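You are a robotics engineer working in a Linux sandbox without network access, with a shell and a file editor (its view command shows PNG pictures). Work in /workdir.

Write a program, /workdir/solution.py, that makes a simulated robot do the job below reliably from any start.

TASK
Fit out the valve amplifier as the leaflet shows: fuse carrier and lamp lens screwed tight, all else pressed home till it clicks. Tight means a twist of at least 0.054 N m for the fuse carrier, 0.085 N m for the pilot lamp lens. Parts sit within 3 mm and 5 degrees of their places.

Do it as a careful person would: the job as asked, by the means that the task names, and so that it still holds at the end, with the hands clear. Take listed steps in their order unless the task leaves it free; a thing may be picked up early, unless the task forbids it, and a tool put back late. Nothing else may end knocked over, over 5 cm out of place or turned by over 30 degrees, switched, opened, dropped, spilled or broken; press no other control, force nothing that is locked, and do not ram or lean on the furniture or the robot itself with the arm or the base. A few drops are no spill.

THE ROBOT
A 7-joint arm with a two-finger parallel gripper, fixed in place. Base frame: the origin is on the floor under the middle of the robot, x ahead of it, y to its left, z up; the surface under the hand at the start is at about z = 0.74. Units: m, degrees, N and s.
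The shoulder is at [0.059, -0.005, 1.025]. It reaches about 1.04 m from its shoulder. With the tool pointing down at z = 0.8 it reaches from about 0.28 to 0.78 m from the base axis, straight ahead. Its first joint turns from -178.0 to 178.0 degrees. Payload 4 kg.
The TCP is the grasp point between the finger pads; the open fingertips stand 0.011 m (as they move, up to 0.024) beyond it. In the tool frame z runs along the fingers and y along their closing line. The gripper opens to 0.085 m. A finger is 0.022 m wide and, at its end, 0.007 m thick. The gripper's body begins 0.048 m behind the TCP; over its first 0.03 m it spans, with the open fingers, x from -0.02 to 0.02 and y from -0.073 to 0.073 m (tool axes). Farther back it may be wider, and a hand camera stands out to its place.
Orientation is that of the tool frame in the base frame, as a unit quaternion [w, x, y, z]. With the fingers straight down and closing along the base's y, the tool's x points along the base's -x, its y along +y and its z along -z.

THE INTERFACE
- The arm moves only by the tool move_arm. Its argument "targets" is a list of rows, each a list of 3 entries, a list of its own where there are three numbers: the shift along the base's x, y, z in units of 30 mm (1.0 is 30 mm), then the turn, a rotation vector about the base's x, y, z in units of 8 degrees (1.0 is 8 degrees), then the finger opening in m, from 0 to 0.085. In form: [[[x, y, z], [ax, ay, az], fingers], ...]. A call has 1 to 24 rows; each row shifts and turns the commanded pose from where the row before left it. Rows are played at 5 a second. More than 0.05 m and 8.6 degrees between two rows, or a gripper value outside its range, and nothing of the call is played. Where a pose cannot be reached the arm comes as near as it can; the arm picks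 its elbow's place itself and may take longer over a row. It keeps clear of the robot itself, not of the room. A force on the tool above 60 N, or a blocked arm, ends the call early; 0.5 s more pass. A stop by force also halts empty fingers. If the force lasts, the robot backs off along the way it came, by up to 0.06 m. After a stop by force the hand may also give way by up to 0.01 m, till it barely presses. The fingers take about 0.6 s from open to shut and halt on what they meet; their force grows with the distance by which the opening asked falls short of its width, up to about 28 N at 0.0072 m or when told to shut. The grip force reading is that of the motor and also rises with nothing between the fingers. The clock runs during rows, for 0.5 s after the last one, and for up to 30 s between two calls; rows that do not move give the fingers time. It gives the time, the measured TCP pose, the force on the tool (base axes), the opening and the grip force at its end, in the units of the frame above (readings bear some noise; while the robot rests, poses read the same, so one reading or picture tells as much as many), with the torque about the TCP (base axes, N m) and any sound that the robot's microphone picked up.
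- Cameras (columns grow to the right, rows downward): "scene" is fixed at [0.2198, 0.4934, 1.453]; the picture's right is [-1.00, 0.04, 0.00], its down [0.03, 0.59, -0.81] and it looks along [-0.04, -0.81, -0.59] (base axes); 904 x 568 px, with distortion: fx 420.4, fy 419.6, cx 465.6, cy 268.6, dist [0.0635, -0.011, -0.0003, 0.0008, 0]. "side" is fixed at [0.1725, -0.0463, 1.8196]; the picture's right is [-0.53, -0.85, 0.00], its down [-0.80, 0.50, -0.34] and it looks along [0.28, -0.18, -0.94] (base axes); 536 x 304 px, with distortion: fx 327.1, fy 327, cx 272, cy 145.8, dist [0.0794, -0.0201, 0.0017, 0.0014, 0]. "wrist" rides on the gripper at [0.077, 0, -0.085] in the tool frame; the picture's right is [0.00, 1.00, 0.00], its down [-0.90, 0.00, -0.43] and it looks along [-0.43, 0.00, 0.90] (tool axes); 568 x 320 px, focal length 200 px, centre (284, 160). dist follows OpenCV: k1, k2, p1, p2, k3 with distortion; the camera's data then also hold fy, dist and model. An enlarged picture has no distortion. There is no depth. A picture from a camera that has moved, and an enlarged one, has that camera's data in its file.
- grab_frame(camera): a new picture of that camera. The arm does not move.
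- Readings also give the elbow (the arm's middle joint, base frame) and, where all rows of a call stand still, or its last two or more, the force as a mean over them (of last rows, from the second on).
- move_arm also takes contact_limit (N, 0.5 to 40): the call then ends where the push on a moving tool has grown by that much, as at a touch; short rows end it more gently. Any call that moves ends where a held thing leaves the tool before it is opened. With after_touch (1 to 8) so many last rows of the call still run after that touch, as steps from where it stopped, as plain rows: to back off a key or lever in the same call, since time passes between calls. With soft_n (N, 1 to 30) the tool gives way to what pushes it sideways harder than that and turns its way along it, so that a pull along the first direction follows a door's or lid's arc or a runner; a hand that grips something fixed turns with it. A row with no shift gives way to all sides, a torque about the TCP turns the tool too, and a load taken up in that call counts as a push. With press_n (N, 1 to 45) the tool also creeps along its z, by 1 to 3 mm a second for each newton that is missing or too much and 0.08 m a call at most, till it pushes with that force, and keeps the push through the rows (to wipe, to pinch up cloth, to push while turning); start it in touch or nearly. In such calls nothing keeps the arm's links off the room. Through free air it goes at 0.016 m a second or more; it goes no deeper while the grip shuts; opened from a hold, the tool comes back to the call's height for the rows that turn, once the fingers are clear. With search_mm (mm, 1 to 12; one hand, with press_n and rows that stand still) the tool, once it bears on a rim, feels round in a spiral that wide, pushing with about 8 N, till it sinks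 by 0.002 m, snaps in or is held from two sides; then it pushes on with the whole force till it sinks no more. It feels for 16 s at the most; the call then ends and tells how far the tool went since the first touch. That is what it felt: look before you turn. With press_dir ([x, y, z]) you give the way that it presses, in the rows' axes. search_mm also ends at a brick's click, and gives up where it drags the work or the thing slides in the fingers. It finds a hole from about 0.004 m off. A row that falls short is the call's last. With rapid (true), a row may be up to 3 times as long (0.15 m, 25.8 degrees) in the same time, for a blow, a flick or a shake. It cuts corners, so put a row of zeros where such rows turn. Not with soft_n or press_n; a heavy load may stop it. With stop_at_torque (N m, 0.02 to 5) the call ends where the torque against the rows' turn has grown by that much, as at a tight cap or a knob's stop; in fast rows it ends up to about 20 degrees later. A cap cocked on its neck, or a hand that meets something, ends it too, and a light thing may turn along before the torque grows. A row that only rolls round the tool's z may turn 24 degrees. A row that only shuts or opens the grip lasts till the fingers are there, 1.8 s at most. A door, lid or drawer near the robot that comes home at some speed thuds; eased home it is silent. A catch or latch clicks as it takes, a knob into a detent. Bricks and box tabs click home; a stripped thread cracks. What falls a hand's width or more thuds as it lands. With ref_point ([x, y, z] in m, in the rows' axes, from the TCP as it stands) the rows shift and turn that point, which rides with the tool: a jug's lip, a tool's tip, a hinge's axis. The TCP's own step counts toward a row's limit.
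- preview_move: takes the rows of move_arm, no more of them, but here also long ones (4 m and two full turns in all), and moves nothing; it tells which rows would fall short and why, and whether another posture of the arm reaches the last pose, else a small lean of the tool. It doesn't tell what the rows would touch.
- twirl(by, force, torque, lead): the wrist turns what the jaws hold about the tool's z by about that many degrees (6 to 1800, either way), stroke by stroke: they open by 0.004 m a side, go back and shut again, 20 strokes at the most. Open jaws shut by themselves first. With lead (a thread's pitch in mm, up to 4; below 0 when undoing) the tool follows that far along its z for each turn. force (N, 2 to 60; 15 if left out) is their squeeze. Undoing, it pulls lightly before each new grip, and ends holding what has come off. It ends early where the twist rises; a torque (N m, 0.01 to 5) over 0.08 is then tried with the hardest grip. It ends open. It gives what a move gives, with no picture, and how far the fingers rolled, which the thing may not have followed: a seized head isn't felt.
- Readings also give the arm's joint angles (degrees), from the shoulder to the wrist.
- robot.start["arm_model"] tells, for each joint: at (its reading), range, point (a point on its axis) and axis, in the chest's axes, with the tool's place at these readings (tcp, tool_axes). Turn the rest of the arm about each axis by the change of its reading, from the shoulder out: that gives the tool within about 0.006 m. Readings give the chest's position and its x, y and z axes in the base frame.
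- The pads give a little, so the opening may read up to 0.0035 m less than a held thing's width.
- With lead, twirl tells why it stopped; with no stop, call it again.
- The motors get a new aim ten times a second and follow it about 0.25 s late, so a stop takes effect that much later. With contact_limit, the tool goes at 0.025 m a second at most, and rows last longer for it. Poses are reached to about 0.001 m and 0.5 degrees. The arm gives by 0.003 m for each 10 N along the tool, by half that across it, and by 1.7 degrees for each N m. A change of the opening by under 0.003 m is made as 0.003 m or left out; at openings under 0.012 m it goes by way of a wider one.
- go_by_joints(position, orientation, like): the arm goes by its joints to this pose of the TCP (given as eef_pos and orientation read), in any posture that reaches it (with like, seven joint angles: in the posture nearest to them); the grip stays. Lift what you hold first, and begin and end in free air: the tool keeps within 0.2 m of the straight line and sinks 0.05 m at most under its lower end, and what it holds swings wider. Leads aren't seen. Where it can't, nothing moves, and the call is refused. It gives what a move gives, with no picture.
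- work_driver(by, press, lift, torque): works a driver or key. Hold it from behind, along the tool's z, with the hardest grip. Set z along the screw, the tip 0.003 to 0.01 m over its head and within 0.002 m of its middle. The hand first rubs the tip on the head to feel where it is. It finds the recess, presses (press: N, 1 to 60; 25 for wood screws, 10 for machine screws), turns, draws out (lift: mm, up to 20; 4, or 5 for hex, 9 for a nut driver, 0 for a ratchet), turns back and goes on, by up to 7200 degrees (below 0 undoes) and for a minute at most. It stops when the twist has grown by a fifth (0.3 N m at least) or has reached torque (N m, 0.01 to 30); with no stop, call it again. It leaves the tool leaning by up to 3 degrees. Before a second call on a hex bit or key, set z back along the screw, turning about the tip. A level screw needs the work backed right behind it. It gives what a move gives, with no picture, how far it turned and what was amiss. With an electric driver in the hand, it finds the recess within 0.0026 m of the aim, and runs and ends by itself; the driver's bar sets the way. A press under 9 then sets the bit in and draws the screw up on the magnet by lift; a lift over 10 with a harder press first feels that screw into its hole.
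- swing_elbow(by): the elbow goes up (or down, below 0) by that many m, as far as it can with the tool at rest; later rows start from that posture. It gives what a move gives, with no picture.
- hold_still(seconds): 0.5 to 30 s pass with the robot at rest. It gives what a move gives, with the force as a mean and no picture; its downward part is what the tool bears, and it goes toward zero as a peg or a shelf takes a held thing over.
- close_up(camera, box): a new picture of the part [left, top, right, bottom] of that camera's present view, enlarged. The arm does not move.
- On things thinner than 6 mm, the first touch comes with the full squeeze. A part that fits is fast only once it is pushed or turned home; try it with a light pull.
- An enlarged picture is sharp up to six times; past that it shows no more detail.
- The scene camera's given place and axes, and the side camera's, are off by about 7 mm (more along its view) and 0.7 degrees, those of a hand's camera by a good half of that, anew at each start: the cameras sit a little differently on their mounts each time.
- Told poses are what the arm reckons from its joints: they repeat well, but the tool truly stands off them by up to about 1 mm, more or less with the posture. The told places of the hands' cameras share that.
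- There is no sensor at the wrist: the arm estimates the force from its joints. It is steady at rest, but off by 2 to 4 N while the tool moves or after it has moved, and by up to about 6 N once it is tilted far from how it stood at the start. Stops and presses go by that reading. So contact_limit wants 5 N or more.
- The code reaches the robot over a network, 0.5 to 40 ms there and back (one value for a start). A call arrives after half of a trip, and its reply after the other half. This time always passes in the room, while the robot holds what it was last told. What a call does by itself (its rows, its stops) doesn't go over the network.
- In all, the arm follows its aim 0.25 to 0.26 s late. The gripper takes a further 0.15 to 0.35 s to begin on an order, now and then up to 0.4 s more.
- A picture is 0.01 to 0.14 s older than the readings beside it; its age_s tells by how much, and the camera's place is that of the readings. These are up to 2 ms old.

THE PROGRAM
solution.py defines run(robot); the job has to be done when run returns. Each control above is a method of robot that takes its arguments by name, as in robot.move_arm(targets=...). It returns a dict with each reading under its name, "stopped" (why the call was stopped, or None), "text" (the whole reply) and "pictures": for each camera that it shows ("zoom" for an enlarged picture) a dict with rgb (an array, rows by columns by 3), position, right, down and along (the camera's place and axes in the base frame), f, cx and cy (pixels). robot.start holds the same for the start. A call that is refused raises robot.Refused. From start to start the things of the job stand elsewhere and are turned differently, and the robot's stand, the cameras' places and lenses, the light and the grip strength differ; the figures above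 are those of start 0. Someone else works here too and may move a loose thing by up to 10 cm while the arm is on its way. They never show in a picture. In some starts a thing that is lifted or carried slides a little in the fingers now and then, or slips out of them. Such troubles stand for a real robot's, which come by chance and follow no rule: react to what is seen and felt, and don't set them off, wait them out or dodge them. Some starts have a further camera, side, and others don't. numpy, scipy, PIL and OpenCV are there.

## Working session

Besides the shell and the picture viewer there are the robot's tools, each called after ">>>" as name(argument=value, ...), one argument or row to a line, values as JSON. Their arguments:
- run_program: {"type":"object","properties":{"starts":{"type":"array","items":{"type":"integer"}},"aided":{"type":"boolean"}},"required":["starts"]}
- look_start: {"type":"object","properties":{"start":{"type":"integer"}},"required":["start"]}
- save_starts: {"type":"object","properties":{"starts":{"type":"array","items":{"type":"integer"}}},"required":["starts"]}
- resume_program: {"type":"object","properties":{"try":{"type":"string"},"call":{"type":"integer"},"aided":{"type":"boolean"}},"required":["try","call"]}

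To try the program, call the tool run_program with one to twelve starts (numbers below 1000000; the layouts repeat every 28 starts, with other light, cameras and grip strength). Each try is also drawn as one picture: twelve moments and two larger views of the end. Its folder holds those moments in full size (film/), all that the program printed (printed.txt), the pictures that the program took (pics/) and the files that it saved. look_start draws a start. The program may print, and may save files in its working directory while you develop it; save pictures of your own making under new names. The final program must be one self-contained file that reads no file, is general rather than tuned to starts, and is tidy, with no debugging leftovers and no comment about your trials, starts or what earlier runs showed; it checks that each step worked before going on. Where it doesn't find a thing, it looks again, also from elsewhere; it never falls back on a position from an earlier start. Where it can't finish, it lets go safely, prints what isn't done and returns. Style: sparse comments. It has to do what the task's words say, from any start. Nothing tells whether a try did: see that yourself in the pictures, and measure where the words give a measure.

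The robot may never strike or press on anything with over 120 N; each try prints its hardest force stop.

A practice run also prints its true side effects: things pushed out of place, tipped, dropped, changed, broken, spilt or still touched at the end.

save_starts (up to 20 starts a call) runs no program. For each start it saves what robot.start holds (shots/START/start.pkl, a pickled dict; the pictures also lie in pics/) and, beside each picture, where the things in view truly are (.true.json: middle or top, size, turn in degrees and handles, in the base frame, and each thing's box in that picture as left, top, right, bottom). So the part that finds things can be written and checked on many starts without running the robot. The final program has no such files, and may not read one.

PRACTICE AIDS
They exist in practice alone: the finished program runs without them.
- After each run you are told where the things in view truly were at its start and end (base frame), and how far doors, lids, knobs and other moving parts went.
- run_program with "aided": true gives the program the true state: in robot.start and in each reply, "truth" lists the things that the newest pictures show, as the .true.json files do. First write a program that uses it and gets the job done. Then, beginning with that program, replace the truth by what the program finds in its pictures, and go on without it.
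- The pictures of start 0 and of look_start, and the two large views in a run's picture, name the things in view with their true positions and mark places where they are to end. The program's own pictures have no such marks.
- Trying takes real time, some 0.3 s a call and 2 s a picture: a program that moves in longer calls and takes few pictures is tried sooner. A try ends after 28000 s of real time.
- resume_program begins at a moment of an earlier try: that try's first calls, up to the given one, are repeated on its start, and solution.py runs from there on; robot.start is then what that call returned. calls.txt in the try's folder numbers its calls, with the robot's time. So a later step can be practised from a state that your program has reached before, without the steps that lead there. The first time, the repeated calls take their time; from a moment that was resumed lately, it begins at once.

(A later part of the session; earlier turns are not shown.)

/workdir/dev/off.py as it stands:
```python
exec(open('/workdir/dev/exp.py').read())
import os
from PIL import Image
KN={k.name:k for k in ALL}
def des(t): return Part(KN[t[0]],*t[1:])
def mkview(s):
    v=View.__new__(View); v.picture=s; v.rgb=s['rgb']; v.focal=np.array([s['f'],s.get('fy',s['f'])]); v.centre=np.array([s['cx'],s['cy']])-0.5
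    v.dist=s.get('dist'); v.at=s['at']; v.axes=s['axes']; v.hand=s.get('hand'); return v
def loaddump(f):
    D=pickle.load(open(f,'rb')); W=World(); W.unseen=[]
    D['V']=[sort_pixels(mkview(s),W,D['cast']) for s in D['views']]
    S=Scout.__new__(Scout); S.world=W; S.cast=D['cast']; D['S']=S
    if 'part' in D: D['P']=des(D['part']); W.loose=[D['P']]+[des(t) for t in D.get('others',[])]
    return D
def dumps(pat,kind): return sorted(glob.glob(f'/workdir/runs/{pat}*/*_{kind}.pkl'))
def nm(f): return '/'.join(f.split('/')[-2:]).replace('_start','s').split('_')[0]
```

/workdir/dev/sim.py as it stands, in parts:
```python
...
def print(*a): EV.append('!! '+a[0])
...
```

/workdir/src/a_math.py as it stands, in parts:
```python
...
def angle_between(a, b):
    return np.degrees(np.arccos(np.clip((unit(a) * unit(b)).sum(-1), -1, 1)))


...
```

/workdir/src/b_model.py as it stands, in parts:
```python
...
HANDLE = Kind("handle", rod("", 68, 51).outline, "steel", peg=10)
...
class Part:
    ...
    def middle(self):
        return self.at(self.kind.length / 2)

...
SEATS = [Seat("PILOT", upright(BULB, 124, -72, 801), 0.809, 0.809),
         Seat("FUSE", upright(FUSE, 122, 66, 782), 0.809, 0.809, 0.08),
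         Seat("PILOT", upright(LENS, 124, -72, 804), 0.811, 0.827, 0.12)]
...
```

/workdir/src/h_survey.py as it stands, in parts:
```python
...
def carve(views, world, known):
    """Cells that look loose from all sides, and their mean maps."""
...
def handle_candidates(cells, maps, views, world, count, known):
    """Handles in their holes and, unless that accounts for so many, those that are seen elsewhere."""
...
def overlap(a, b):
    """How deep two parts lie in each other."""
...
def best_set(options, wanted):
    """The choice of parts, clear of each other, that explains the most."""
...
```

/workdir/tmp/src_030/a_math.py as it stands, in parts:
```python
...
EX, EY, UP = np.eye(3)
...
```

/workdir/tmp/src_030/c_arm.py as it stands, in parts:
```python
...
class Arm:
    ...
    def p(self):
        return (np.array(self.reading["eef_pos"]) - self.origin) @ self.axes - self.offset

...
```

```bash
cd /workdir && cat src/h_survey.py
```

```text
# ---------------------------------------------------------------- finding the parts

SURVEY = ((0.36, 0.03, ((180, 35), (-90, 5), (-70, 45))),  # x, y and the (azimuth, tilt) to look from
          (0.33, -0.19, ((0, 35), (90, 25), (180, 40), (-90, 35))),
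          (0.0, -0.21, ((0, 30), (-90, 30), (180, 30))),
          (-0.33, -0.19, ((0, 40), (90, 25), (-90, 35), (180, 35))),
          (-0.40, 0.05, ((-100, 45), (-60, 5), (0, 40))),
          (-0.19, 0.04, ((0, 0), (-90, 30))),
          (0.08, 0.03, ((0, 0),)))
CELL = 0.003
LEAST_SCORE = 0.18
FIELD_LOW, FIELD_CELLS = np.array([-0.64, -0.41, TABLE + 0.002]), (440, 235, 50)
DIRECTIONS = np.vstack([slant(np.arange(count) * 360 / count, np.full(count, tilt)) for tilt, count in
                        ((0, 1), (22, 8), (45, 12), (68, 18), (90, 30), (112, 18), (135, 10), (180, 1))])


def carve(views, world, known):
    """Cells that look loose from all sides, and their mean maps."""
    nx, ny, nz = FIELD_CELLS
    votes, counts = np.zeros((2, nz, ny, nx), np.uint16)
    for view in views:
        h, w = view.room.shape
        fall = view.rays(np.stack(np.meshgrid(np.arange(w), np.arange(h)), -1))[..., 2]
        lowest = np.where((view.room > 0) & (fall < 0), (view.at[2] + fall * view.room - FIELD_LOW[2]) / CELL, 255)
        image = np.dstack([view.maps[..., 0] * 255, lowest.clip(0, 255)]).astype(np.uint8)
        lens = np.array([[view.focal[0], 0, view.centre[0]], [0, view.focal[1], view.centre[1]], [0, 0, 1]])
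        for k in range(nz):
            plane = lens @ view.axes.T @ np.c_[CELL * EX, CELL * EY, FIELD_LOW + k * CELL * UP - view.at]
            loose, floor = cv2.split(cv2.warpPerspective(image, plane, (nx, ny), borderValue=(0, 255),
                                                         flags=cv2.INTER_NEAREST | cv2.WARP_INVERSE_MAP))
            seen = (floor <= k) & (plane[2, 0] * np.arange(nx) + plane[2, 1] * np.arange(ny)[:, None] > -plane[2, 2])
            votes[k] += loose * seen
            counts[k] += seen
    cells = np.argwhere((counts >= 2) & (votes > 165 * counts))[:, ::-1]
    points = FIELD_LOW + CELL * cells
    cells = cells[(world.distance(points, reach=0.005, loose=False) > MM) & (distance_to(known, points) > 0.003)]
    points = FIELD_LOW + CELL * cells
    maps, count = np.zeros((len(cells), 4)), np.full((len(cells), 1), 0.3)
    for view in views:
        pixels, depth = view.project(points), (points - view.at) @ view.axes[:, 2]
        seen = np.flatnonzero(view.inside(pixels) & (depth > 0))
        column, row = np.round(pixels[seen]).astype(int).T
        shown = view.room[row, column] > depth[seen]
        maps[seen[shown]] += view.maps[row, column][shown]
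        count[seen[shown]] += 1
    return cells, maps / count


def spread_out(middle, axis, scores, apart, count):
    """The best poses that differ in place or direction."""
    order, chosen = np.argsort(-scores), []
    while len(order) and len(chosen) < count:
        i = order[0]
        chosen.append(i)
        order = order[(np.linalg.norm(middle[order] - middle[i], axis=1) > apart) | (axis[order] @ axis[i] < 0.85)]
    return middle[chosen], axis[chosen]


def rough_poses(kind, cells, maps, world):
    """Poses whose axis runs through cells of the right colours: any way round, and standing."""
    volume = np.zeros(FIELD_CELLS, np.int32)
    volume[tuple(cells.T)] = np.arange(1, len(cells) + 1)
    heights = np.linspace(max(kind.peg * 0.6, 0.003), kind.length - 0.003, 7)
    finish = np.array([FINISHES[kind.finishes[i - 1]] for i in np.searchsorted(kind.heights, heights)])
    value = np.vstack([np.zeros(4), maps]) @ finish[:, 1:5].T + finish[:, 0]
    anchor = 6 if kind is SHIELD else 5
    seeds = cells[(value[1:, anchor] > 0.1) & (cells.sum(1) % 2 == 0)]
    seeds = seeds[::len(seeds) // 12000 + 1]
    if not len(seeds):
        return
    scores = 0
    for k, height in enumerate(heights):
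        at = seeds[:, None] + np.round(DIRECTIONS * (height - heights[anchor]) / CELL).astype(int)
        scores = scores + value[volume.ravel()[np.ravel_multi_index(at.T, FIELD_CELLS, mode="clip").T], k]
    for best in (np.argpartition(-scores, 3, 1)[:, :3], np.zeros((len(seeds), 1), int)):
        axis = DIRECTIONS[best].reshape(-1, 3)
        middle = np.repeat(FIELD_LOW + CELL * seeds, best.shape[1], 0) + axis * (kind.length / 2 - heights[anchor])
        merit = np.take_along_axis(scores, best, 1).ravel()
        order = np.argsort(-merit)
        order = order[np.unique(np.c_[middle // 0.005, axis // 0.5][order], axis=0, return_index=True)[1]]
        order = order[np.argsort(-merit[order])[:5000]]
        middle, axis, merit = middle[order], axis[order], merit[order]
        hover, _, sink = rest_gaps(kind, middle, axis, world, spacing=kind.length / 2)
        if best.shape[1] == 1:
            merit[hover + sink > 0.003] -= 100
        middle, axis = spread_out(middle, axis, merit - 0.4 * (hover + 2 * sink) / MM, 0.006, 220 * best.shape[1])
        yield np.vstack([middle, middle]), np.vstack([axis, -axis])


def candidates(kind, cells, maps, views, world, count):
    """Likely poses of a kind of part."""
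    score = resting_score(kind, views, world)
    pools = [spread_out(middle, axis, score(middle, axis), 0.012, 8 + 5 * count)
             for middle, axis in rough_poses(kind, cells, maps, world)]
    if pools:
        pools = [spread_out(*climb(score, *map(np.vstack, zip(*pools)), 0.003, 12, 5, tries=14), 0.012, 6 + 4 * count)]
    pools += [(hole[None] + UP * (kind.length / 2 + rise), UP[None])
              for hole, play in holes_for(kind) for rise in np.arange(0, play + MM, 0.006)]
    if not pools:
        return []
    return [Part.about(kind, *pose) for pose in zip(*climb(score, *map(np.vstack, zip(*pools)), 0.002, 8, 8))]


def handle_scores(handles, views, world):
    """How well handles at these poses agree with the colours seen, and rest on the bench.

    Legs mirror what they stand on, so they count the less the more upright they are.
    """
    foot, frame = np.array([handle.foot for handle in handles]), np.array([handle.frame for handle in handles])
    top, leg = foot + BAR_HEIGHT * frame[..., 2], foot + (HANDLE.peg + LEG.length / 2) * frame[..., 2]
    bar = region_score(BAR, top, frame[..., 1], views)
    legs = sum(region_score(LEG, leg + y * frame[..., 1], frame[..., 2], views) for y in (-LEG_SPREAD, LEG_SPREAD)) / 2
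    points = foot[:, None] + HANDLE_BALLS[:, :3] @ np.swapaxes(frame, 1, 2)
    gaps = world.distance(points, reach=0.016, loose=False) - HANDLE_BALLS[:, 3]
    hover, sink = gaps.min(1).clip(0), -gaps[:, 2:].min(1).clip(None, 0)
    return bar + np.interp(frame[:, 2, 2], (0.5, 0.9), (0.6, 0)) * (legs - bar) - 20 * hover - 40 * sink


def handle_homes(views, world):
    """Handles in the holes that may hold one."""
    homes = [home for home in HOLDERS + [seat.home for seat in SEATS]
             if home.kind is HANDLE and home not in world.fitted]
    return [replace(home, score=score) for home, score in zip(homes, handle_scores(homes, views, world))]


def settle_handle(handle, views, world, others):
    """The pose near this one that agrees best with what is seen: in its holes, if that does nearly as well."""
    chance = np.random.default_rng(0)
    homes = [home for home in handle_homes(views, world) if np.linalg.norm(home.middle - handle.middle) < 0.025]
    for scale in np.geomspace(1, 0.15, 20):
        moves = scale * chance.normal(size=(20, 2, 3)) * (chance.random((20, 2, 3)) < 0.4)
        options = [handle] + [handle.moved(0.007 * shift, 0.15 * spin) for shift, spin in moves]
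        scores = handle_scores(options, views, world)
        handle = replace(options[scores.argmax()], score=scores.max())
    if homes and homes[0].score > max(0.25, handle.score - 0.15):
        return homes[0]
    if handle.score < 0:
        return handle
    views = [view for view in views if view.inside(view.project(handle.middle), -40)] or views

    def sharpened(start, reach):
        sharp = snap_to_edges(start, views, reach=reach, others=others)
        return replace(sharp, score=1.5 * sharp.score + 0.5 * handle_scores([sharp], views, world)[0])

    best = max((sharpened(start, 1) for start in [handle] + homes), key=lambda option: option.score)
    for shift, spin in chance.normal(size=(7, 2, 3)):
        best = max(best, sharpened(best.moved(1.5 * MM * shift, 0.06 * spin), 3), key=lambda option: option.score)
    return best


def hung_from(middle, bar, up):
    """The handle whose bar has this middle and direction."""
    return Part(HANDLE, middle - BAR_HEIGHT * up, np.c_[np.cross(bar, up), bar, up])


def find_legs(handle, views, world, others):
    """Sets an upright handle's bar on the edges seen, then swings and slides it till its legs lie on edges too."""
    bar = handle.pieces()[0]
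    for reach in (4, 2):
        bar = snap_to_edges(bar, views, bar.frame.T[:2], reach=reach, others=others)
    ups = turn(bar.axis, np.arange(-44, 45, 2)) @ unit(UP - bar.axis[2] * bar.axis)
    options = [snap_to_edges(hung_from(bar.middle + along * bar.axis, bar.axis, up), views, [bar.axis], [], 4, others)
               for up in ups for along in (-0.008, 0, 0.008)]
    return options[np.argmax(handle_scores(options, views, world) + [4 * option.score for option in options])]


def rough_handles(cells, maps):
    """Handles whose bar and legs run through steel cells with none beside them: lying ones, then upright ones."""
    finish = FINISHES["steel"]
    steel = np.full(FIELD_CELLS, finish[0], np.float32)
    steel[tuple(cells.T)] += maps @ finish[1:5]

    def value(points):
        at = np.round((points - FIELD_LOW) / CELL).astype(int)
        return steel.ravel()[np.ravel_multi_index(at.T, FIELD_CELLS, mode="clip").T]

    seeds = FIELD_LOW + CELL * cells[(steel[tuple(cells.T)] > 0.1) & (cells.sum(1) % 2 == 0)]
    seeds, ways = seeds[::len(seeds) // 12000 + 1], DIRECTIONS[DIRECTIONS[:, 2] > -0.01]
    rods = sum(value(seeds[:, None] + along * MM * ways) for along in range(-36, 37, 12)) / 7
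    seed, way = np.unravel_index(np.argsort(-rods, None)[:20000], rods.shape)
    middle, bar, rods = seeds[seed, None], ways[way, None], rods[seed, way, None]
    up = heading(np.arange(0, 360, 15)) @ np.swapaxes(frame_along(ways[way]), 1, 2)
    legs = sum(value(middle + y * bar - z * MM * up) for y in (-LEG_SPREAD, LEG_SPREAD) for z in (15, 27, 39, 51)) / 8
    beside = sum(value(middle + y * MM * bar - z * MM * up) for y, z in
                 ((-20, -13), (20, -13), (-20, 13), (20, 13), (-31, 36), (31, 36), (-59, 36), (59, 36))) / 8
    for merit in (np.where(up[..., 2] < 0.85, 0.4 * rods + 0.6 * legs, -9), np.where(up[..., 2] > 0.85, rods, -9)):
        merit = merit - 0.5 * beside
        rod, roll = np.unravel_index(np.argsort(-merit, None)[:20000], merit.shape)
        poses = np.c_[middle[rod, 0], bar[rod, 0], up[rod, roll]]
        first = np.unique(poses // np.repeat([0.006, 0.2, 0.25], 3), axis=0, return_index=True)[1]
        yield [hung_from(*pose.reshape(3, 3)) for pose in poses[np.sort(first)[:1500]]]


def handle_candidates(cells, maps, views, world, count, known):
    """Handles in their holes and, unless that accounts for so many, those that are seen elsewhere."""
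    homes = [home for home in handle_homes(views, world) if distance_to(known, home.at(BAR_HEIGHT)) > 0]
    if sum(home.score > 0.3 for home in homes) >= count:
        return homes
    handles, views = [home for home in homes if home.score > 0], [blanked(view, known) for view in views]
    for group, most in zip(rough_handles(cells, maps), (8, 4)):
        chosen = []
        for i in np.argsort(-handle_scores(group, views, world)) if group else ():
            if len(chosen) < most and all(np.linalg.norm(group[i].middle - other.middle) > 0.012 for other in chosen):
                chosen.append(group[i])
        handles += chosen
    return [settle_handle(handle, views, world, known) for handle in handles]


def overlap(a, b):
    """How deep two parts lie in each other."""
    balls = []
    for part in (a, b):
        rows = []
        for piece in part.pieces():
            length = piece.kind.length
            h = np.linspace(0.12, 0.88, 9) * length
            rows.append(np.c_[piece.at(h), np.minimum(piece.kind.radius_at(h), np.minimum(h, length - h))])
        balls.append(np.vstack(rows))
    a, b = balls[0][:, None], balls[1]
    return (a[..., 3] + b[:, 3] - np.linalg.norm(a[..., :3] - b[:, :3], axis=-1)).max()


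def best_set(options, wanted):
    """The choice of parts, clear of each other, that explains the most."""
    options = [part for part in options if part.score > LEAST_SCORE and part.kind in wanted]
    if not options:
        return []
    kinds = set(wanted)
    rules = [[part.kind is kind for part in options] for kind in kinds]
    for a, b in itertools.combinations(options, 2):
        if np.linalg.norm(a.middle - b.middle) < 0.1 and overlap(a, b) > 0.005:
            rules.append([part in (a, b) for part in options])
    limits = [wanted.count(kind) for kind in kinds] + [1] * (len(rules) - len(kinds))
    sizes = [sum(piece.kind.length * piece.kind.radius for piece in part.pieces()) ** 0.5 / MM for part in options]
    gains = [(part.score - 0.8 * LEAST_SCORE) * size for part, size in zip(options, sizes)]
    choice = milp(-np.array(gains), integrality=1, bounds=(0, 1), constraints=(np.array(rules, float), 0, limits),
                  options={"time_limit": 60})
    return [part for part, taken in zip(options, choice.x) if taken > 0.5]


def cloth_heaps(cells):
    """Cylinders that fill the rags lying on the table."""
    ground = np.zeros(FIELD_CELLS[:2], bool)
    ground[tuple(cells[cells[:, 2] == 1, :2].T)] = True
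    inward = ndimage.distance_transform_edt(ndimage.binary_closing(np.pad(ground, 3, "edge"), iterations=3))[3:-3, 3:-3]
    spots = np.argwhere(inward[::8, ::8] >= 5) * 8
    return [(FIELD_LOW + CELL * np.r_[spot, 0], UP, min(0.01 + 1.2 * CELL * inward[tuple(spot)], 0.07), 0.016)
            for spot in spots]


def find_parts(views, world, wanted, known):
    """The wanted parts that the views show, and the heaps of cloth."""
    cells, maps = carve(views, world, known)
    cloth = maps[:, 0] - maps[:, 1:].sum(1) > 0.6
    free = np.flatnonzero(~cloth)
    handles = wanted.count(HANDLE)
    options = handle_candidates(cells[free], maps[free], views, world, handles, known) if handles else []
    found = best_set([part for part in options if part.axis[2] > 0.9], wanted)
    for kinds in ((RECTIFIER, POWER, SHIELD), (SMALL, LENS), (FUSE, BULB, CREAM_KNOB, BLACK_KNOB)):
        sure = [part for part in found if part.score > 0.35 and (part.kind.radius > 0.012 or part.axis[2] > 0.9)]
        left = free[distance_to(sure, FIELD_LOW + CELL * cells[free]) > 0.003]
        options += [part for kind in kinds if kind in wanted
                    for part in candidates(kind, cells[left], maps[left], views, world, wanted.count(kind))]
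        options = [part for part in options if all(overlap(part, other) < 0.005 for other in known
                                                   if (part.kind, other.kind) not in ((LENS, BULB), (SHIELD, SMALL)))]
        found = best_set(options, wanted)
    return found, cloth_heaps(cells[cloth])
```

```bash
cd /workdir && cat src/j_scout.py src/l_main.py
```

```text
# ---------------------------------------------------------------- keeping track of the parts

LEAST_LIKENESS = {FUSE: 0.3, HANDLE: 0}  # a knob looks like the fuse carrier's cap; a handle mirrors what is round it


def grounded(part):
    """Raises a part that seems to be sunk in the table or the board."""
    lowest = min(part.skin(), key=lambda point: point[2])
    on_board = lowest[2] > BOARD - 0.005 and (np.abs(lowest[:2]) < box(BLOCKS["board"])[1][:2]).all()
    return part.moved(max((BOARD if on_board else TABLE) - lowest[2], 0) * UP)


class Scout:
    """Finds the loose parts and measures how they lie."""

    def __init__(self, eyes):
        self.eyes, self.arm, self.world = eyes, eyes.arm, eyes.mover.world
        self.cast, self.doubted, self.swing = None, None, 0
        self.lettering = None

    def change_sides(self):
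        """Later looks are from other sides than the last ones."""
        self.swing = {0: 25, 25: -25, -25: 0}[self.swing]

    def follow_chassis(self):
        """Notices, by its lettering, how far the chassis has been nudged since the first such look."""
        eyes, step = self.eyes, 0.00025
        if not eyes.mover.travel(*eyes.pose_for(LABELS.mean(0), 0.25, 90, 30, above=12), rest=2):
            return
        view = eyes.wrist(LABELS.mean(0), 0.15)
        self.lettering = self.lettering or [fine_marks(view, label, (0.016, 0.005), step) for label in LABELS]
        found = [peak(cv2.matchTemplate(fine_marks(view, label, (0.031, 0.020), step), pattern, cv2.TM_CCOEFF_NORMED))
                 for label, pattern in zip(LABELS, self.lettering)]
        shifts = np.array([np.r_[spot * step, 0] for spot, _ in found])
        if min(score for _, score in found) > 0.7 and abs(shifts[1, 0] - shifts[0, 0]) < MM:
            r = turn(UP, bearing(np.diff(LABELS + shifts, axis=0)[0]))
            self.world.place_chassis((LABELS + shifts - LABELS @ r.T).mean(0), r)

    def survey(self, seats):
        """Looks the whole bench over for the parts of these seats."""
        world = self.world
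        placed = [part for part in world.loose if any(stands_in(part, seat) for seat in seats)]
        wanted = [seat.home.kind for seat in seats if not any(stands_in(part, seat) for part in placed)]
        world.unseen = UNSEEN
        views = []
        for x, y, sides in SURVEY:
            for azimuth, tilt in sides:
                toward = slant(azimuth + self.swing, tilt)
                with contextlib.suppress(Unreachable):
                    views.append(self.eyes.go_and_see(np.array([x, y, 0.76]), toward, 0.33, 0.33))
        if len(views) < 8:
            raise Trouble("the bench cannot be looked over")
        self.cast = colour_cast(views[::4], world)
        views = [sort_pixels(view, world, self.cast) for view in views]
        found, world.heaps = find_parts(views, world, wanted, world.fitted + placed)
        world.loose, world.unseen = placed + found, []

    def look(self, part, toward=None):
        span = max(0.07, 1.25 * np.hypot(part.kind.length, 2 * part.kind.radius))
        if toward is None:
            view = self.eyes.wrist(part.middle, span)
        else:
            view = self.eyes.go_and_see(part.middle, toward, 0.2, span, part)
        return sort_pixels(view, self.world, self.cast)

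    def others(self, part):
        return [other for other in self.world.loose + self.world.fitted if other is not part]

    def guesses(self, part, views, rounds=2):
        """The poses near this one, one each way round, that agree best with the colours seen."""
        if part.kind is HANDLE:
            others = self.others(part)
            return [settle_handle(part, [blanked(view, others) for view in views], self.world, others)]
        score = resting_score(part.kind, views, self.world)
        for _ in range(rounds):
            shifts = np.array([0, 4, -4, 0, 4, -4 if part.kind is not FUSE else FUSE.peg / MM])
            middles = part.middle + shifts[:, None] * MM * part.axis
            poses = climb(score, middles, np.repeat([part.axis, -part.axis], 3, 0), 0.003, 8, 8)
            parts = [Part.about(part.kind, *pose) for pose in zip(*poses)]
            parts = [max(same, key=lambda option: option.score) for same in (parts[:3], parts[3:])]
            part = max(parts, key=lambda option: option.score)
        return parts

    def refine(self, part, expected, views, others):
        """Sets a part on the edges seen, and square on the bench if it nearly stands."""
        chance, holes = np.random.default_rng(0), holes_for(part.kind)
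        astray = all(np.linalg.norm(part.foot - hole) > MM for hole, _ in holes)
        if part.kind is HANDLE and part.axis[2] > 0.8 and astray:
            part = find_legs(part, views, self.world, others)
        starts = [part, expected] + [Part(part.kind, hole + rise * UP, part.frame if part.kind is HANDLE else np.eye(3))
                                     for hole, play in holes for rise in np.arange(0, play + MM, 0.003)]
        best = max((snap_to_edges(start, views, others=others) for start in starts
                    if np.linalg.norm(start.middle - part.middle) < 0.007 and start.axis @ part.axis > 0.9),
                   key=lambda option: option.score)
        for shift, spin in chance.normal(size=(16, 2, 3)):
            trial = snap_to_edges(best.moved(1.2 * MM * shift, 0.07 * spin), views, reach=3, others=others)
            best = max(best, trial, key=lambda option: option.score)
        plumb = UP * np.sign(best.axis[2])
        if angle_between(best.axis, plumb) > np.degrees(0.0032 / best.kind.length):
            return best
        best = best.moved(np.zeros(3), np.cross(best.axis, plumb))
        return snap_to_edges(best, views, spins=[UP] * (best.kind is HANDLE), reach=1, others=others)

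    def measure(self, part, views):
        """The part as the views show it, whichever end is up; None if it is not there."""
        guesses = self.guesses(part, views)
        for elsewhere in find_parts(views, self.world, [part.kind], self.others(part))[0]:
            if elsewhere.score > max(0.3, *(guess.score + 0.08 for guess in guesses)):
                guesses = self.guesses(elsewhere, views)
        best, test = max(guess.score for guess in guesses), END_TESTS.get(part.kind)
        if best < LEAST_LIKENESS.get(part.kind, 0.5 * LEAST_SCORE):
            return None
        options = []
        for guess in guesses:
            if test or guess.score > best - 0.2:
                sharp = self.refine(guess, part, views, self.others(part))
                options.append((guess.score + 2 * sharp.score + (test(sharp, views) if test else 0), sharp))
        return grounded(max(options, key=lambda option: option[0])[1])

    def examine(self, part, again=True):
        """Measures a loose part from close by."""
        side = self.swing + (bearing(part.axis) if abs(part.axis[2]) < 0.9 else 0)
        sides = (side, 45), (side + (90 if abs(side) > 90 else -90), 40), (side + 180, 45)
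        seen = self.measure(part, [self.look(part, slant(*side)) for side in sides])
        if seen is None or seen.score < 0.09:
            raise Lost(f"a {part.kind.name} is not where it was")
        self.world.loose[self.world.loose.index(part)] = seen
        if again and (np.linalg.norm(seen.middle - part.middle) > 0.018 or abs(seen.axis @ part.axis) < 0.7):
            return self.examine(seen, again=False)
        return seen

    def confirm(self, part):
        """Makes sure, from where the hand is, that the part still lies as it was measured."""
        if self.doubted is not None and np.linalg.norm(self.doubted.middle - part.middle) < 0.002:
            return
        view = self.look(part)
        colours = max(guess.score for guess in self.guesses(part, [view], rounds=1))
        edges = snap_to_edges(part, [view], (EX, EY), [], reach=1.5, others=self.others(part)).score
        if colours < -0.2 or edges < max(0.45 * part.score, 0.08):
            self.doubted = part
            raise Trouble(f"a {part.kind.name} seems to have been moved")

# ---------------------------------------------------------------- the job

ATTEMPTS = 9
FITS_OVER = {LENS: BULB, SHIELD: SMALL}
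MISHAPS = Trouble, ValueError, IndexError  # the last two where pictures show too little to work from


class Fitter:
    def __init__(self, robot):
        self.arm, self.world = Arm(robot), World()
        self.mover = Mover(self.arm, self.world)
        self.eyes = Eyes(self.mover)
        self.scout, self.planner = Scout(self.eyes), Planner(self.mover)
        self.hands = Hands(self.scout, self.planner)
        self.open_seats = list(SEATS)
        self.stale = True

    def parts_for(self, seat):
        """The loose parts that suit the seat; for what is missing it looks again from elsewhere."""
        for surveys in itertools.count():
            parts = [part for part in self.world.loose if part.kind is seat.home.kind]
            if parts and not self.stale or surveys == 3:
                return parts
            if surveys:
                self.scout.change_sides()
            self.scout.survey(self.open_seats)
            self.stale = not surveys and len(self.world.loose) < len(self.open_seats)

    def move_out(self, part, way):
        """Lays a part in the open, or slides it that way; gives it as it should lie then."""
        if way is None:
            raise Trouble(f"the {part.kind.name} is out of the hand's reach")
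        if isinstance(way, Shove):
            return self.hands.shove(part, way)
        self.hands.take(part, way)
        return self.hands.put_down()

    def fetch(self, part, seat):
        """Gets a measured part into the hand, held so that it can go on its seat."""
        planner = self.planner
        for _ in range(6):
            pick = planner.pick_for(part, seat)
            if pick:
                return self.hands.take(part, pick)
            way = planner.way_to_move(part)
            other = None if way else planner.hindrance(part)
            if other:
                other = self.scout.examine(other)
                self.move_out(other, planner.way_to_move(other))
            else:
                part = self.move_out(part, way or planner.shove(part, forced=True))
            part = self.scout.examine(part)
        raise Trouble(f"no grasp suits the {part.kind.name}")

    def choose(self, parts, seat):
        """The handiest part, but first one that is in the seat or would be hemmed in beside it."""
        def cost(part):
            if stands_in(part, seat):
                return -100
            pick = self.planner.pick_for(part, seat)
            beside = np.linalg.norm(part.middle - seat.home.middle) < 0.07
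            return pick.cost - 10 * beside if pick else 100 - part.score
        return min(parts, key=cost) if len(parts) > 1 else parts[0]

    def fit(self, seat, parts, afresh):
        """Puts one of the parts on the seat; unless afresh, one that already stands in it is only made fast."""
        arm, hands = self.arm, self.hands
        part, clicked = self.scout.examine(self.choose(parts, seat)), False
        if afresh or not stands_in(part, seat):
            self.fetch(part, seat)
            hands.insert(seat)
            clicked = arm.snapped
            if not seat.torque or hands.grasp.tilt > 6:
                part = hands.let_go()
                if not clicked:
                    part = self.scout.examine(part)
                    if not stands_in(part, seat):
                        raise Trouble("it does not stand in its seat")
        if seat.torque:
            if arm.load is None:
                hands.regrip(part)
            hands.screw(seat)
            part = hands.let_go()
        elif not clicked:
            hands.press_on(part, seat)
        self.world.loose.remove(part)
        self.world.fitted.append(seat.home)
        self.open_seats.remove(seat)

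    def free_hand(self):
        if self.arm.load is not None:
            self.arm.play([STILL] * 2)
            seated = any(stands_in(self.hands.held, seat) for seat in self.open_seats)
            self.hands.let_go() if seated else self.hands.put_down()

    def attend(self, seat):
        if any(other.home.kind is FITS_OVER.get(seat.home.kind) and other.label == seat.label
               for other in self.open_seats):
            return
        self.planner.failed, self.scout.swing = [], 0
        for attempt in range(ATTEMPTS):
            try:
                self.free_hand()
                parts = self.parts_for(seat)
                if parts:
                    self.scout.follow_chassis()
                    self.fit(seat, parts, afresh=attempt % 3 == 2)
                return
            except MISHAPS as trouble:
                print(f"{seat.home.kind.name}, {seat.label}: {trouble}")
                self.scout.change_sides()
                self.stale |= isinstance(trouble, Lost) or attempt % 3 == 2

    def withdraw(self):
        for _ in range(3):
            with contextlib.suppress(*MISHAPS):
                self.free_hand()
                if self.mover.travel(np.array([0, -0.2, 1.0]), hand_axes(90)):
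                    return
        raise Trouble("the hand could not be drawn back")

    def work(self):
        locate_bench(self.arm, self.eyes)
        for seat in SEATS:
            self.attend(seat)
        self.withdraw()


def run(robot):
    fitter = Fitter(robot)
    try:
        fitter.work()
    except MISHAPS as trouble:
        print(trouble)
    for seat in fitter.open_seats:
        print(f"not done: {seat.home.kind.name}, {seat.label}")
```

```bash
cd /workdir && cat dev/hooks.py; echo ------; cat dev/t50.py; echo -----; cat dev/cmp50.py; echo ----; cat dev/stub.sh; cat dev/main.py
```

```text
@hook(Scout,'survey')
def _(f,s,wanted):
    log('  survey'); seen=[]; g=s.eyes.go_and_see
    def spy(*a,**k): v=g(*a,**k); seen.append(v); return v
    s.eyes.go_and_see=spy
    try: f(s,wanted)
    finally: del s.eyes.go_and_see
    NP[0]+=1; dump('survey',seen,fitted=[ser(p) for p in s.world.fitted],wanted=[k.home.kind.name for k in wanted])
    log(f'  survey #{NP[0]} found {len(s.world.loose)}/{len(wanted)}'); [log('      ',desc(p)) for p in s.world.loose]
@hook(Scout,'examine')
def _(f,s,part,**kw):
    try: b=f(s,part,**kw)
    except Trouble:
        k=pic('lost',s.views,[part]); dump('examine',s.views,part=ser(part),others=[ser(p) for p in s.others(part)]); log(f'  examine #{k} LOST',desc(part),vs(part)); raise
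    k=pic('examine',s.views,[b]); t=true_of(b); dump('examine',s.views,part=ser(part),others=[ser(p) for p in s.others(b)],truth=t)
    log(f'  examine #{k}',desc(b),vs(b),'moved',((b.middle-part.middle)*1000).round(1),round(angle_between(b.axis,part.axis))); return b
@hook(Scout,'look')
def _(f,s,*a,**k): s.last=f(s,*a,**k); return s.last
@hook(Scout,'confirm')
def _(f,s,part):
    s.last=None
    try: return f(s,part)
    finally:
      if s.last is not None:
        g=max(s.guesses(part,[s.last],1),key=lambda g:g.score); e=snap_to_edges(part,[s.last],(EX,EY),[],others=s.others(part))
        k=pic('confirm',[s.last],[part]); dump('confirm',[s.last],part=ser(part),others=[ser(p) for p in s.others(part)],truth=true_of(part))
        log(f'  confirm #{k} region {g.score:.2f} off {((g.middle-part.middle)*1000).round(1)} edge {e.score:.2f} off {((e.middle-part.middle)*1000).round(1)}',vs(part))
@hook(Scout,'measure')
def _(f,s,part,views): s.views=views; return f(s,part,views)
@hook(Hands,'take')
def _(f,s,part,pick): log('  take',gd(pick),'at',(pick.p*1000).round(1)); return f(s,part,pick)
@hook(Hands,'hover')
def _(f,s,*a):
    p,r=f(s,*a); log('  hover',(p*1000).round(1),'lean',round(angle_between(r[:,2],-UP)),'az',round(bearing(r[:,0])))
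    if s.arm.load is not None:
        w=s.held; v=s.scout.look(w); k=pic('held',[v],[w]); dump('held',[v],part=ser(w),truth=true_of(w)); log(f'  held #{k} | before',vs(w),'|')
    return p,r
@hook(Hands,'put_down')
def _(f,s,*a): log('  put_down'); b=f(s,*a); log('  put at',desc(b)); return b
@hook(Fitter,'fit')
def _(f,s,seat,*a,**k):
    f(s,seat,*a,**k)
    v=s.scout.look(seat.home); k=pic('done',[v],[seat.home]); dump('done',[v],part=ser(seat.home),truth=true_of(seat.home)); log(f'  done #{k}',vs(seat.home))

@hook(Hands,'press_on')
def _(f,s,*a): print('(press_on)'); return f(s,*a)
@hook(Planner,'hindrance')
def _(f,s,*a): b=f(s,*a); log('  hindrance',b and desc(b)); return b
class Abort(Exception): pass
@hook(Fitter,'free_hand')
def _(f,s,*a):
    if time.time()-T0>CFG.get('limit',3000): raise Abort('time')
    return f(s,*a)
@hook(World,'place_chassis')
def _(f,s,p,r): log('  chassis',(p*1000).round(2),round(bearing(r[:,0]),3)); return f(s,p,r)
@hook(Hands,'shove')
def _(f,s,part,x):
    log(f'  shove way {x.way.round(2)} len {x.length*1000:.0f} slack {x.slack*1000:.0f} z {x.r[:,2].round(2)} x {x.r[:,0].round(2)} p {(x.p*1000).round()}',desc(part)); print('(shove)')
    b=f(s,part,x); log('  shoved to',desc(b)); return b
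DONE=set()
def drop(s,spin,leg,tilt=0,down=0.004):
    arm=s.arm; h=s.held; pivot=h.foot+leg*LEG_SPREAD*h.frame[:,1]; r=turn(UP,spin)@turn(h.frame[:,0],tilt*leg)
    arm.line(pivot+r@(arm.p-pivot)-down*UP,r@arm.r,step=0.004,contact_limit=6); arm.load=None; arm.fingers(0.03); arm.play([STILL]*4); arm.line(arm.p+0.05*UP); arm.fingers(0)
    log('  DROPPED',spin,leg,tilt); raise Lost('(test drop)')
PLAN={0:('seat',-25,1,6),1:('seat',25,1,6),2:('take',40,1,6),4:('take',-40,-1,6),6:('seat',40,-1,6),8:('take',-20,1,10),9:('seat',15,-1,12),10:('take',-15,-1,6),12:('seat',-50,1,6),13:('seat',-25,1,6)}
@hook(Hands,'take')
def _(f,s,part,pick):
    f(s,part,pick); k=PLAN[which(SPY)]
    if part.kind is HANDLE and k[0]=='take' and not DONE and (which(SPY)%4<2 or SEATS[17] not in SPY.F.open_seats): DONE.add(1); drop(s,*k[1:],down=0.008)
@hook(Hands,'hover')
def _(f,s,*a):
    b=f(s,*a); k=PLAN[which(SPY)]
    if s.arm.load is not None and k[0]=='seat' and not DONE and (which(SPY)%4<2 or SEATS[17] not in SPY.F.open_seats): DONE.add(1); drop(s,*k[1:],down=0.012)
    return b
------
"""survey dumps: handles found by the old and the new search"""
exec(open('/workdir/dev/off.py').read())
import re
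old=open('/workdir/tmp/src_030/h_survey.py').read()
old=old[old.index('def handle_scores'):old.index('def overlap')]
for n in ('handle_scores','climb_handle','handle_candidates'): old=old.replace(n,'old_'+n)
exec(old)
FS=sorted(glob.glob('/workdir/runs/*/*_survey.pkl'))
for f in FS[int(sys.argv[1])::2]:
    try:
        D=loaddump(f); W=D['S'].world; known=[des(t) for t in D['fitted']]; wanted=[KN[n] for n in D['wanted']]
        if HANDLE not in wanted: continue
        cells,maps=carve(D['V'],W,known); free=np.flatnonzero(~(maps[:,0]-maps[:,1:].sum(1)>0.6))
        out=[]
        for fn in (old_handle_candidates,handle_candidates):
            t=time.time(); o=fn(cells[free],maps[free],D['V'],W); o=[p for p in o if all(overlap(p,k)<0.005 for k in known)]
            b=best_set(o,[HANDLE]*4); out.append(' '.join(f"[{p.middle[0]*1e3:.0f},{p.middle[1]*1e3:.0f},{p.middle[2]*1e3:.0f} t{angle_between(p.axis,UP):.0f} {p.score:.2f}]" for p in sorted(b,key=lambda p:-p.score)))
        print(nm(f),wanted.count(HANDLE),out[0],'|',out[1],round(time.time()-t),flush=True)
    except Exception as e: print(nm(f),'ERR',repr(e)[:60],flush=True)
-----
import sys,re,numpy as np
for l in sorted(open('tmp/a.txt').readlines()+open('tmp/b.txt').readlines()):
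    if 'ERR' in l: print(l.strip()); continue
    a,b=l.split('|'); k=lambda s:[np.array(list(map(float,re.split('[, t]+',x)))) for x in re.findall(r'\[(\S+ t\d+)',s)]
    A,B=k(a),k(b); near=lambda x,S:any(np.abs(x-y).max()<8 for y in S)
    if not(all(near(x,B) for x in A) and all(near(x,A) for x in B)):
        print(re.sub(r'\[(250|310),20,792 t0 ','[H',l.strip()))
----
echo "exec(open('/workdir/dev/main.py').read())" > /workdir/solution.py
exec(open('/workdir/dev/exp.py').read())
import json,os,traceback,builtins
from PIL import Image
CFG=json.load(open('/workdir/dev/cfg.json'))
LOG=open('log.txt','w'); T0=time.time()
KN={k.name:k for k in ALL}
def log(*a): builtins.print(*a,file=LOG,flush=True)
SAID={}
def print(*a):
    log('PRINT',*a); SAID[a[0]]=SAID.get(a[0],0)+1
    if SAID[a[0]]>=CFG.get('same',3) and not a[0].startswith('('): raise Abort('same')
class Spy:
    def __init__(s,robot): s.robot=robot; s.start=robot.start; s.n=0; s.w={}; s.truth=[]; s.F=None; s.Refused=robot.Refused; s.t=0
    def __getattr__(s,k):
        f=getattr(s.robot,k)
        def g(**a):
            t0=time.time(); r=f(**a); s.w[k]=s.w.get(k,0)+time.time()-t0; s.n+=1; s.t=r.get('time',s.t)
            if r.get('pictures'): s.truth=r.get('truth',[])
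            skip=('time','eef_pos','orientation','force','ft_torque','width','grasp_force','joint angles','elbow','joints allow','chest','mean force')
            extra=[l for l in r['text'].split('\n') if not l.startswith(skip)]
            if s.F and 'eef_pos' in r and k not in('close_up','grab_frame'):
                A=s.F.arm; p=(np.array(r['eef_pos'])-A.origin)@A.axes*1000
                log(f"    c{s.n} t{s.t:.0f} {k} {len(a.get('targets',[])) or ''} {({x:y for x,y in a.items() if x not in('targets','press_dir','like','position','orientation')}) or ''} p {p.round(1)} F {(np.array(r.get('mean force',r['force']))@A.axes).round(1)} w {r['width']*1000:.1f} J {np.round(r['joint angles']).astype(int).tolist()}",extra or '')
            elif any('heard' in l for l in extra): log('    c',s.n,k,extra)
            return r
        return g
def true_of(part):
    A=SPY.F.arm; T=[t for t in things(A,SPY.truth,TN[part.kind])]
    return min(T,key=lambda t:np.linalg.norm(t['c']-part.middle),default=None)
def vs(part,r=None):
    t=true_of(part)
    if t is None: return 'no truth'
    e=(part.middle-t['c'])*1000
    return f"err {(e if r is None else e@r).round(1)} tilt {angle_between(part.axis,UP):.1f}/{t['tilt']}"
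NP=[0]
def pic(name,views,parts):
    NP[0]+=1
    if CFG.get('pics',1): Image.fromarray(np.hstack([overlay(v,parts) for v in views])).save(f'{NP[0]:03d}_{name}.jpg',quality=90)
    return NP[0]
def dump(name,views,**k):
    if CFG.get('dump',1): pickle.dump(dict(k,cast=SPY.F.scout.cast,views=[dict({a:b for a,b in v.picture.items()},at=v.at,axes=v.axes,hand=v.hand,tag='') for v in views]),open(f'{NP[0]:03d}_{name}.pkl','wb'))
def ser(p): return (p.kind.name,p.foot,p.frame,p.score)
def des(t): return Part(KN[t[0]],*t[1:])
def gd(k): return f"tilt {k.grasp.tilt:3.0f} cam{'+' if k.grasp.r[2,0]>0 else '-'} w {k.grasp.width*1000:.0f} open {k.opening*1000:.0f} h {(k.grasp.p+tip_reach(k.grasp.width)*k.grasp.r[:,2])[2]*1000:.0f} lean {angle_between(k.r[:,2],-UP):3.0f} cost {k.cost:.1f}"
def hook(cls,name):
    def deco(g):
        f=getattr(cls,name); setattr(cls,name,lambda s,*a,**k:g(f,s,*a,**k))
    return deco
exec(open('/workdir/dev/hooks.py').read())
_locate=locate_bench
def locate_bench(arm,eyes):
    F=SPY.F; n=None
    if CFG.get('resume'):
        S=pickle.load(open(CFG['resume'],'rb')); eyes.mount=S['mount']; arm.reading=SPY.robot.start; arm.aim=arm.p,arm.r; arm.set_bench(*S['bench']); arm.opening=S['opening']
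        W=F.world; W.loose=[des(t) for t in S['loose']]; W.heaps=S['heaps']; W.unseen=[]; F.scout.cast=S['cast']; F.stale=S['stale']; SPY.n=S['n']
        W.fitted=[s.home for i,s in enumerate(SEATS) if i not in S['open']]; F.open_seats=[SEATS[i] for i in S['open']]
        CFG['seats']=[i for i in CFG.get('seats') or range(19) if i>=S['seat']]
        return
    if CFG.get('cached'):
        n=which(SPY)
        if n is not None and os.path.exists(f'/workdir/data/{n}/found.pkl'):
            o,yaw,eyes.mount=pickle.load(open(f'/workdir/dev/cal{n}.pkl','rb')); arm.set_bench(o,yaw)
            W=F.world; W.loose=[des(t) for t in pickle.load(open(f'/workdir/data/{n}/found.pkl','rb'))]; W.heaps=pickle.load(open(f'/workdir/data/{n}/heap.pkl','rb')); W.unseen=[]
            F.scout.cast=colour_cast(loadviews(f'/workdir/data/{n}/shots.pkl')[:20:4],W); F.stale=False
            arm.by_joints(np.array([0,-0.2,1.0]),hand_axes(90,0)); return
    _locate(arm,eyes); log('bench',arm.origin,arm.yaw,eyes.mount,'shoulder',arm.kin.shoulder)
@hook(Fitter,'__init__')
def _(f,s,robot): f(s,robot); SPY.F=s
@hook(Fitter,'attend')
def _(f,s,seat):
    i=SEATS.index(seat)
    if CFG.get('seats') and i not in CFG['seats']: return
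    W=s.world; pickle.dump(dict(first=SPY.start,mount=s.eyes.mount,bench=(s.arm.origin,s.arm.yaw),opening=s.arm.opening,loose=[ser(p) for p in W.loose],heaps=W.heaps,cast=s.scout.cast,stale=s.stale,n=SPY.n,seat=i,open=[SEATS.index(x) for x in s.open_seats]),open(f'state{i}.pkl','wb'))
    log(f'== seat {i} {seat.home.kind.name} {seat.label} call {SPY.n} sim {SPY.t:.0f} real {time.time()-T0:.0f}')
    return f(s,seat)
_run=run
def run(robot):
    global SPY
    SPY=Spy(robot)
    if CFG.get('resume'): SPY.start=pickle.load(open(CFG['resume'],'rb'))['first']
    try:
        if CFG.get('seats'):
            F=Fitter(SPY); F.work()
        else: _run(SPY)
    except Exception:
        log(traceback.format_exc()); builtins.print(traceback.format_exc()[-120:])
    builtins.print(len(SPY.F.open_seats),'open;',str(SAID)[:500])
    log(f'END sim {SPY.t:.0f} real {time.time()-T0:.0f} calls {SPY.n} cpu {time.process_time():.0f} wait {({k:round(v) for k,v in SPY.w.items()})}')
```

```bash
cd /workdir && cat > dev/t50.py <<'EOF'
"""survey dumps: handles found by the old and the new search"""
exec(open('/workdir/dev/off.py').read())
import re
old=open('/workdir/tmp/src_030/h_survey.py').read()
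old=old[old.index('def handle_scores'):old.index('def overlap')]
for n in ('handle_scores','climb_handle','handle_candidates'): old=old.replace(n,'old_'+n)
exec(old)
FS=sorted(glob.glob('/workdir/runs/*/*_survey.pkl'))
for f in FS[int(sys.argv[1])::2]:
    try:
        D=loaddump(f); W=D['S'].world; known=[des(t) for t in D['fitted']]; wanted=[KN[n] for n in D['wanted']]
        if HANDLE not in wanted: continue
        W.fitted=[s.home for s in SEATS if any(k.kind is s.home.kind and np.linalg.norm(k.middle-s.home.middle)<0.002 for k in known)]
        cells,maps=carve(D['V'],W,known); free=np.flatnonzero(~(maps[:,0]-maps[:,1:].sum(1)>0.6))
        out=[]
        for fn in (old_handle_candidates,lambda *a:handle_candidates(*a,wanted.count(HANDLE),known)):
            t=time.time(); o=fn(cells[free],maps[free],D['V'],W); o=[p for p in o if all(overlap(p,k)<0.005 for k in known)]
            b=best_set(o,[HANDLE]*wanted.count(HANDLE)); out.append(' '.join(f"[{p.middle[0]*1e3:.0f},{p.middle[1]*1e3:.0f},{p.middle[2]*1e3:.0f} t{angle_between(p.axis,UP):.0f} {p.score:.2f}]" for p in sorted(b,key=lambda p:-p.score)))
        print(nm(f),wanted.count(HANDLE),out[0],'|',out[1],round(time.time()-t),flush=True)
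    except Exception as e: print(nm(f),'ERR',repr(e)[:60],flush=True)
EOF
ls runs/*/*_survey.pkl | wc -l
(OMP_NUM_THREADS=1 timeout 560 python3 dev/t50.py 0 > tmp/a.txt 2>&1 &  OMP_NUM_THREADS=1 timeout 560 python3 dev/t50.py 1 > tmp/b.txt 2>&1; wait); wc -l tmp/a.txt tmp/b.txt; python3 dev/cmp50.py | cut -c1-200 | head -40
```

```text
150
   66 tmp/a.txt
   68 tmp/b.txt
  134 total
018s33/084 2 [278,28,774 t88 0.28] | [315,18,792 t5 0.43] [278,28,774 t89 0.24] 25
018s33/085 2 [278,28,775 t90 0.39] | [278,27,775 t91 0.31] [316,29,791 t2 0.27] 23
031s0/003 2 [H0.46] | [249,16,798 t11 0.57] [H0.46] 18
031s13/015 1 [-347,-213,751 t132 0.31] | [-198,-10,792 t43 0.37] 24
031s13/016 1 [-331,-216,769 t108 0.19] | [-198,-11,792 t43 0.37] 25
031s13/017 1  | [-198,-11,791 t43 0.35] 25
031s2/008 1  | [171,6,840 t11 0.45] 10
031s4/004 2 [H0.45] [-303,-228,748 t86 0.30] | [-160,-4,836 t11 0.51] [H0.45] 29
031s6/007 1 [-327,-196,773 t129 0.21] | [343,26,782 t74 0.47] 23
032s0/004 2 [H0.53] | [H0.53] [-180,9,824 t12 0.36] 10
032s1/004 2 [H0.46] | [H0.46] [-135,-6,810 t90 0.20] 11
032s1/005 2 [H0.42] | [H0.42] [-136,-7,810 t88 0.21] 8
032s1/010 1  | [-135,-7,810 t89 0.21] 14
032s1/011 1  | [-138,-9,810 t87 0.19] 10
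032s1/016 1  | [-136,-6,809 t90 0.19] 12
032s1/017 1  | [-137,-8,810 t90 0.18] 13
032s1/018 1  | [-135,-6,810 t90 0.23] 14
032s1/020 1  | [-136,-6,809 t89 0.20] 13
032s10/007 1  | [349,18,792 t73 0.44] 21
032s10/008 1  | [349,18,792 t72 0.43] 19
032s10/009 1  | [349,17,792 t72 0.47] 19
032s12/004 2 [H0.44] | [H0.44] [-188,-12,794 t69 0.27] 5
032s12/005 2 [H0.43] | [H0.43] [-189,-12,795 t70 0.35] 5
032s12/011 1  | [-188,-11,794 t69 0.24] 11
032s12/012 1  | [-189,-11,795 t70 0.30] 4
032s2/007 1  | [349,32,785 t76 0.41] 12
032s2/012 1  | [349,32,785 t77 0.41] 14
```

```bash
cd /workdir && sh dev/stub.sh && cat solution.py
```

```text
exec(open('/workdir/dev/main.py').read())
```

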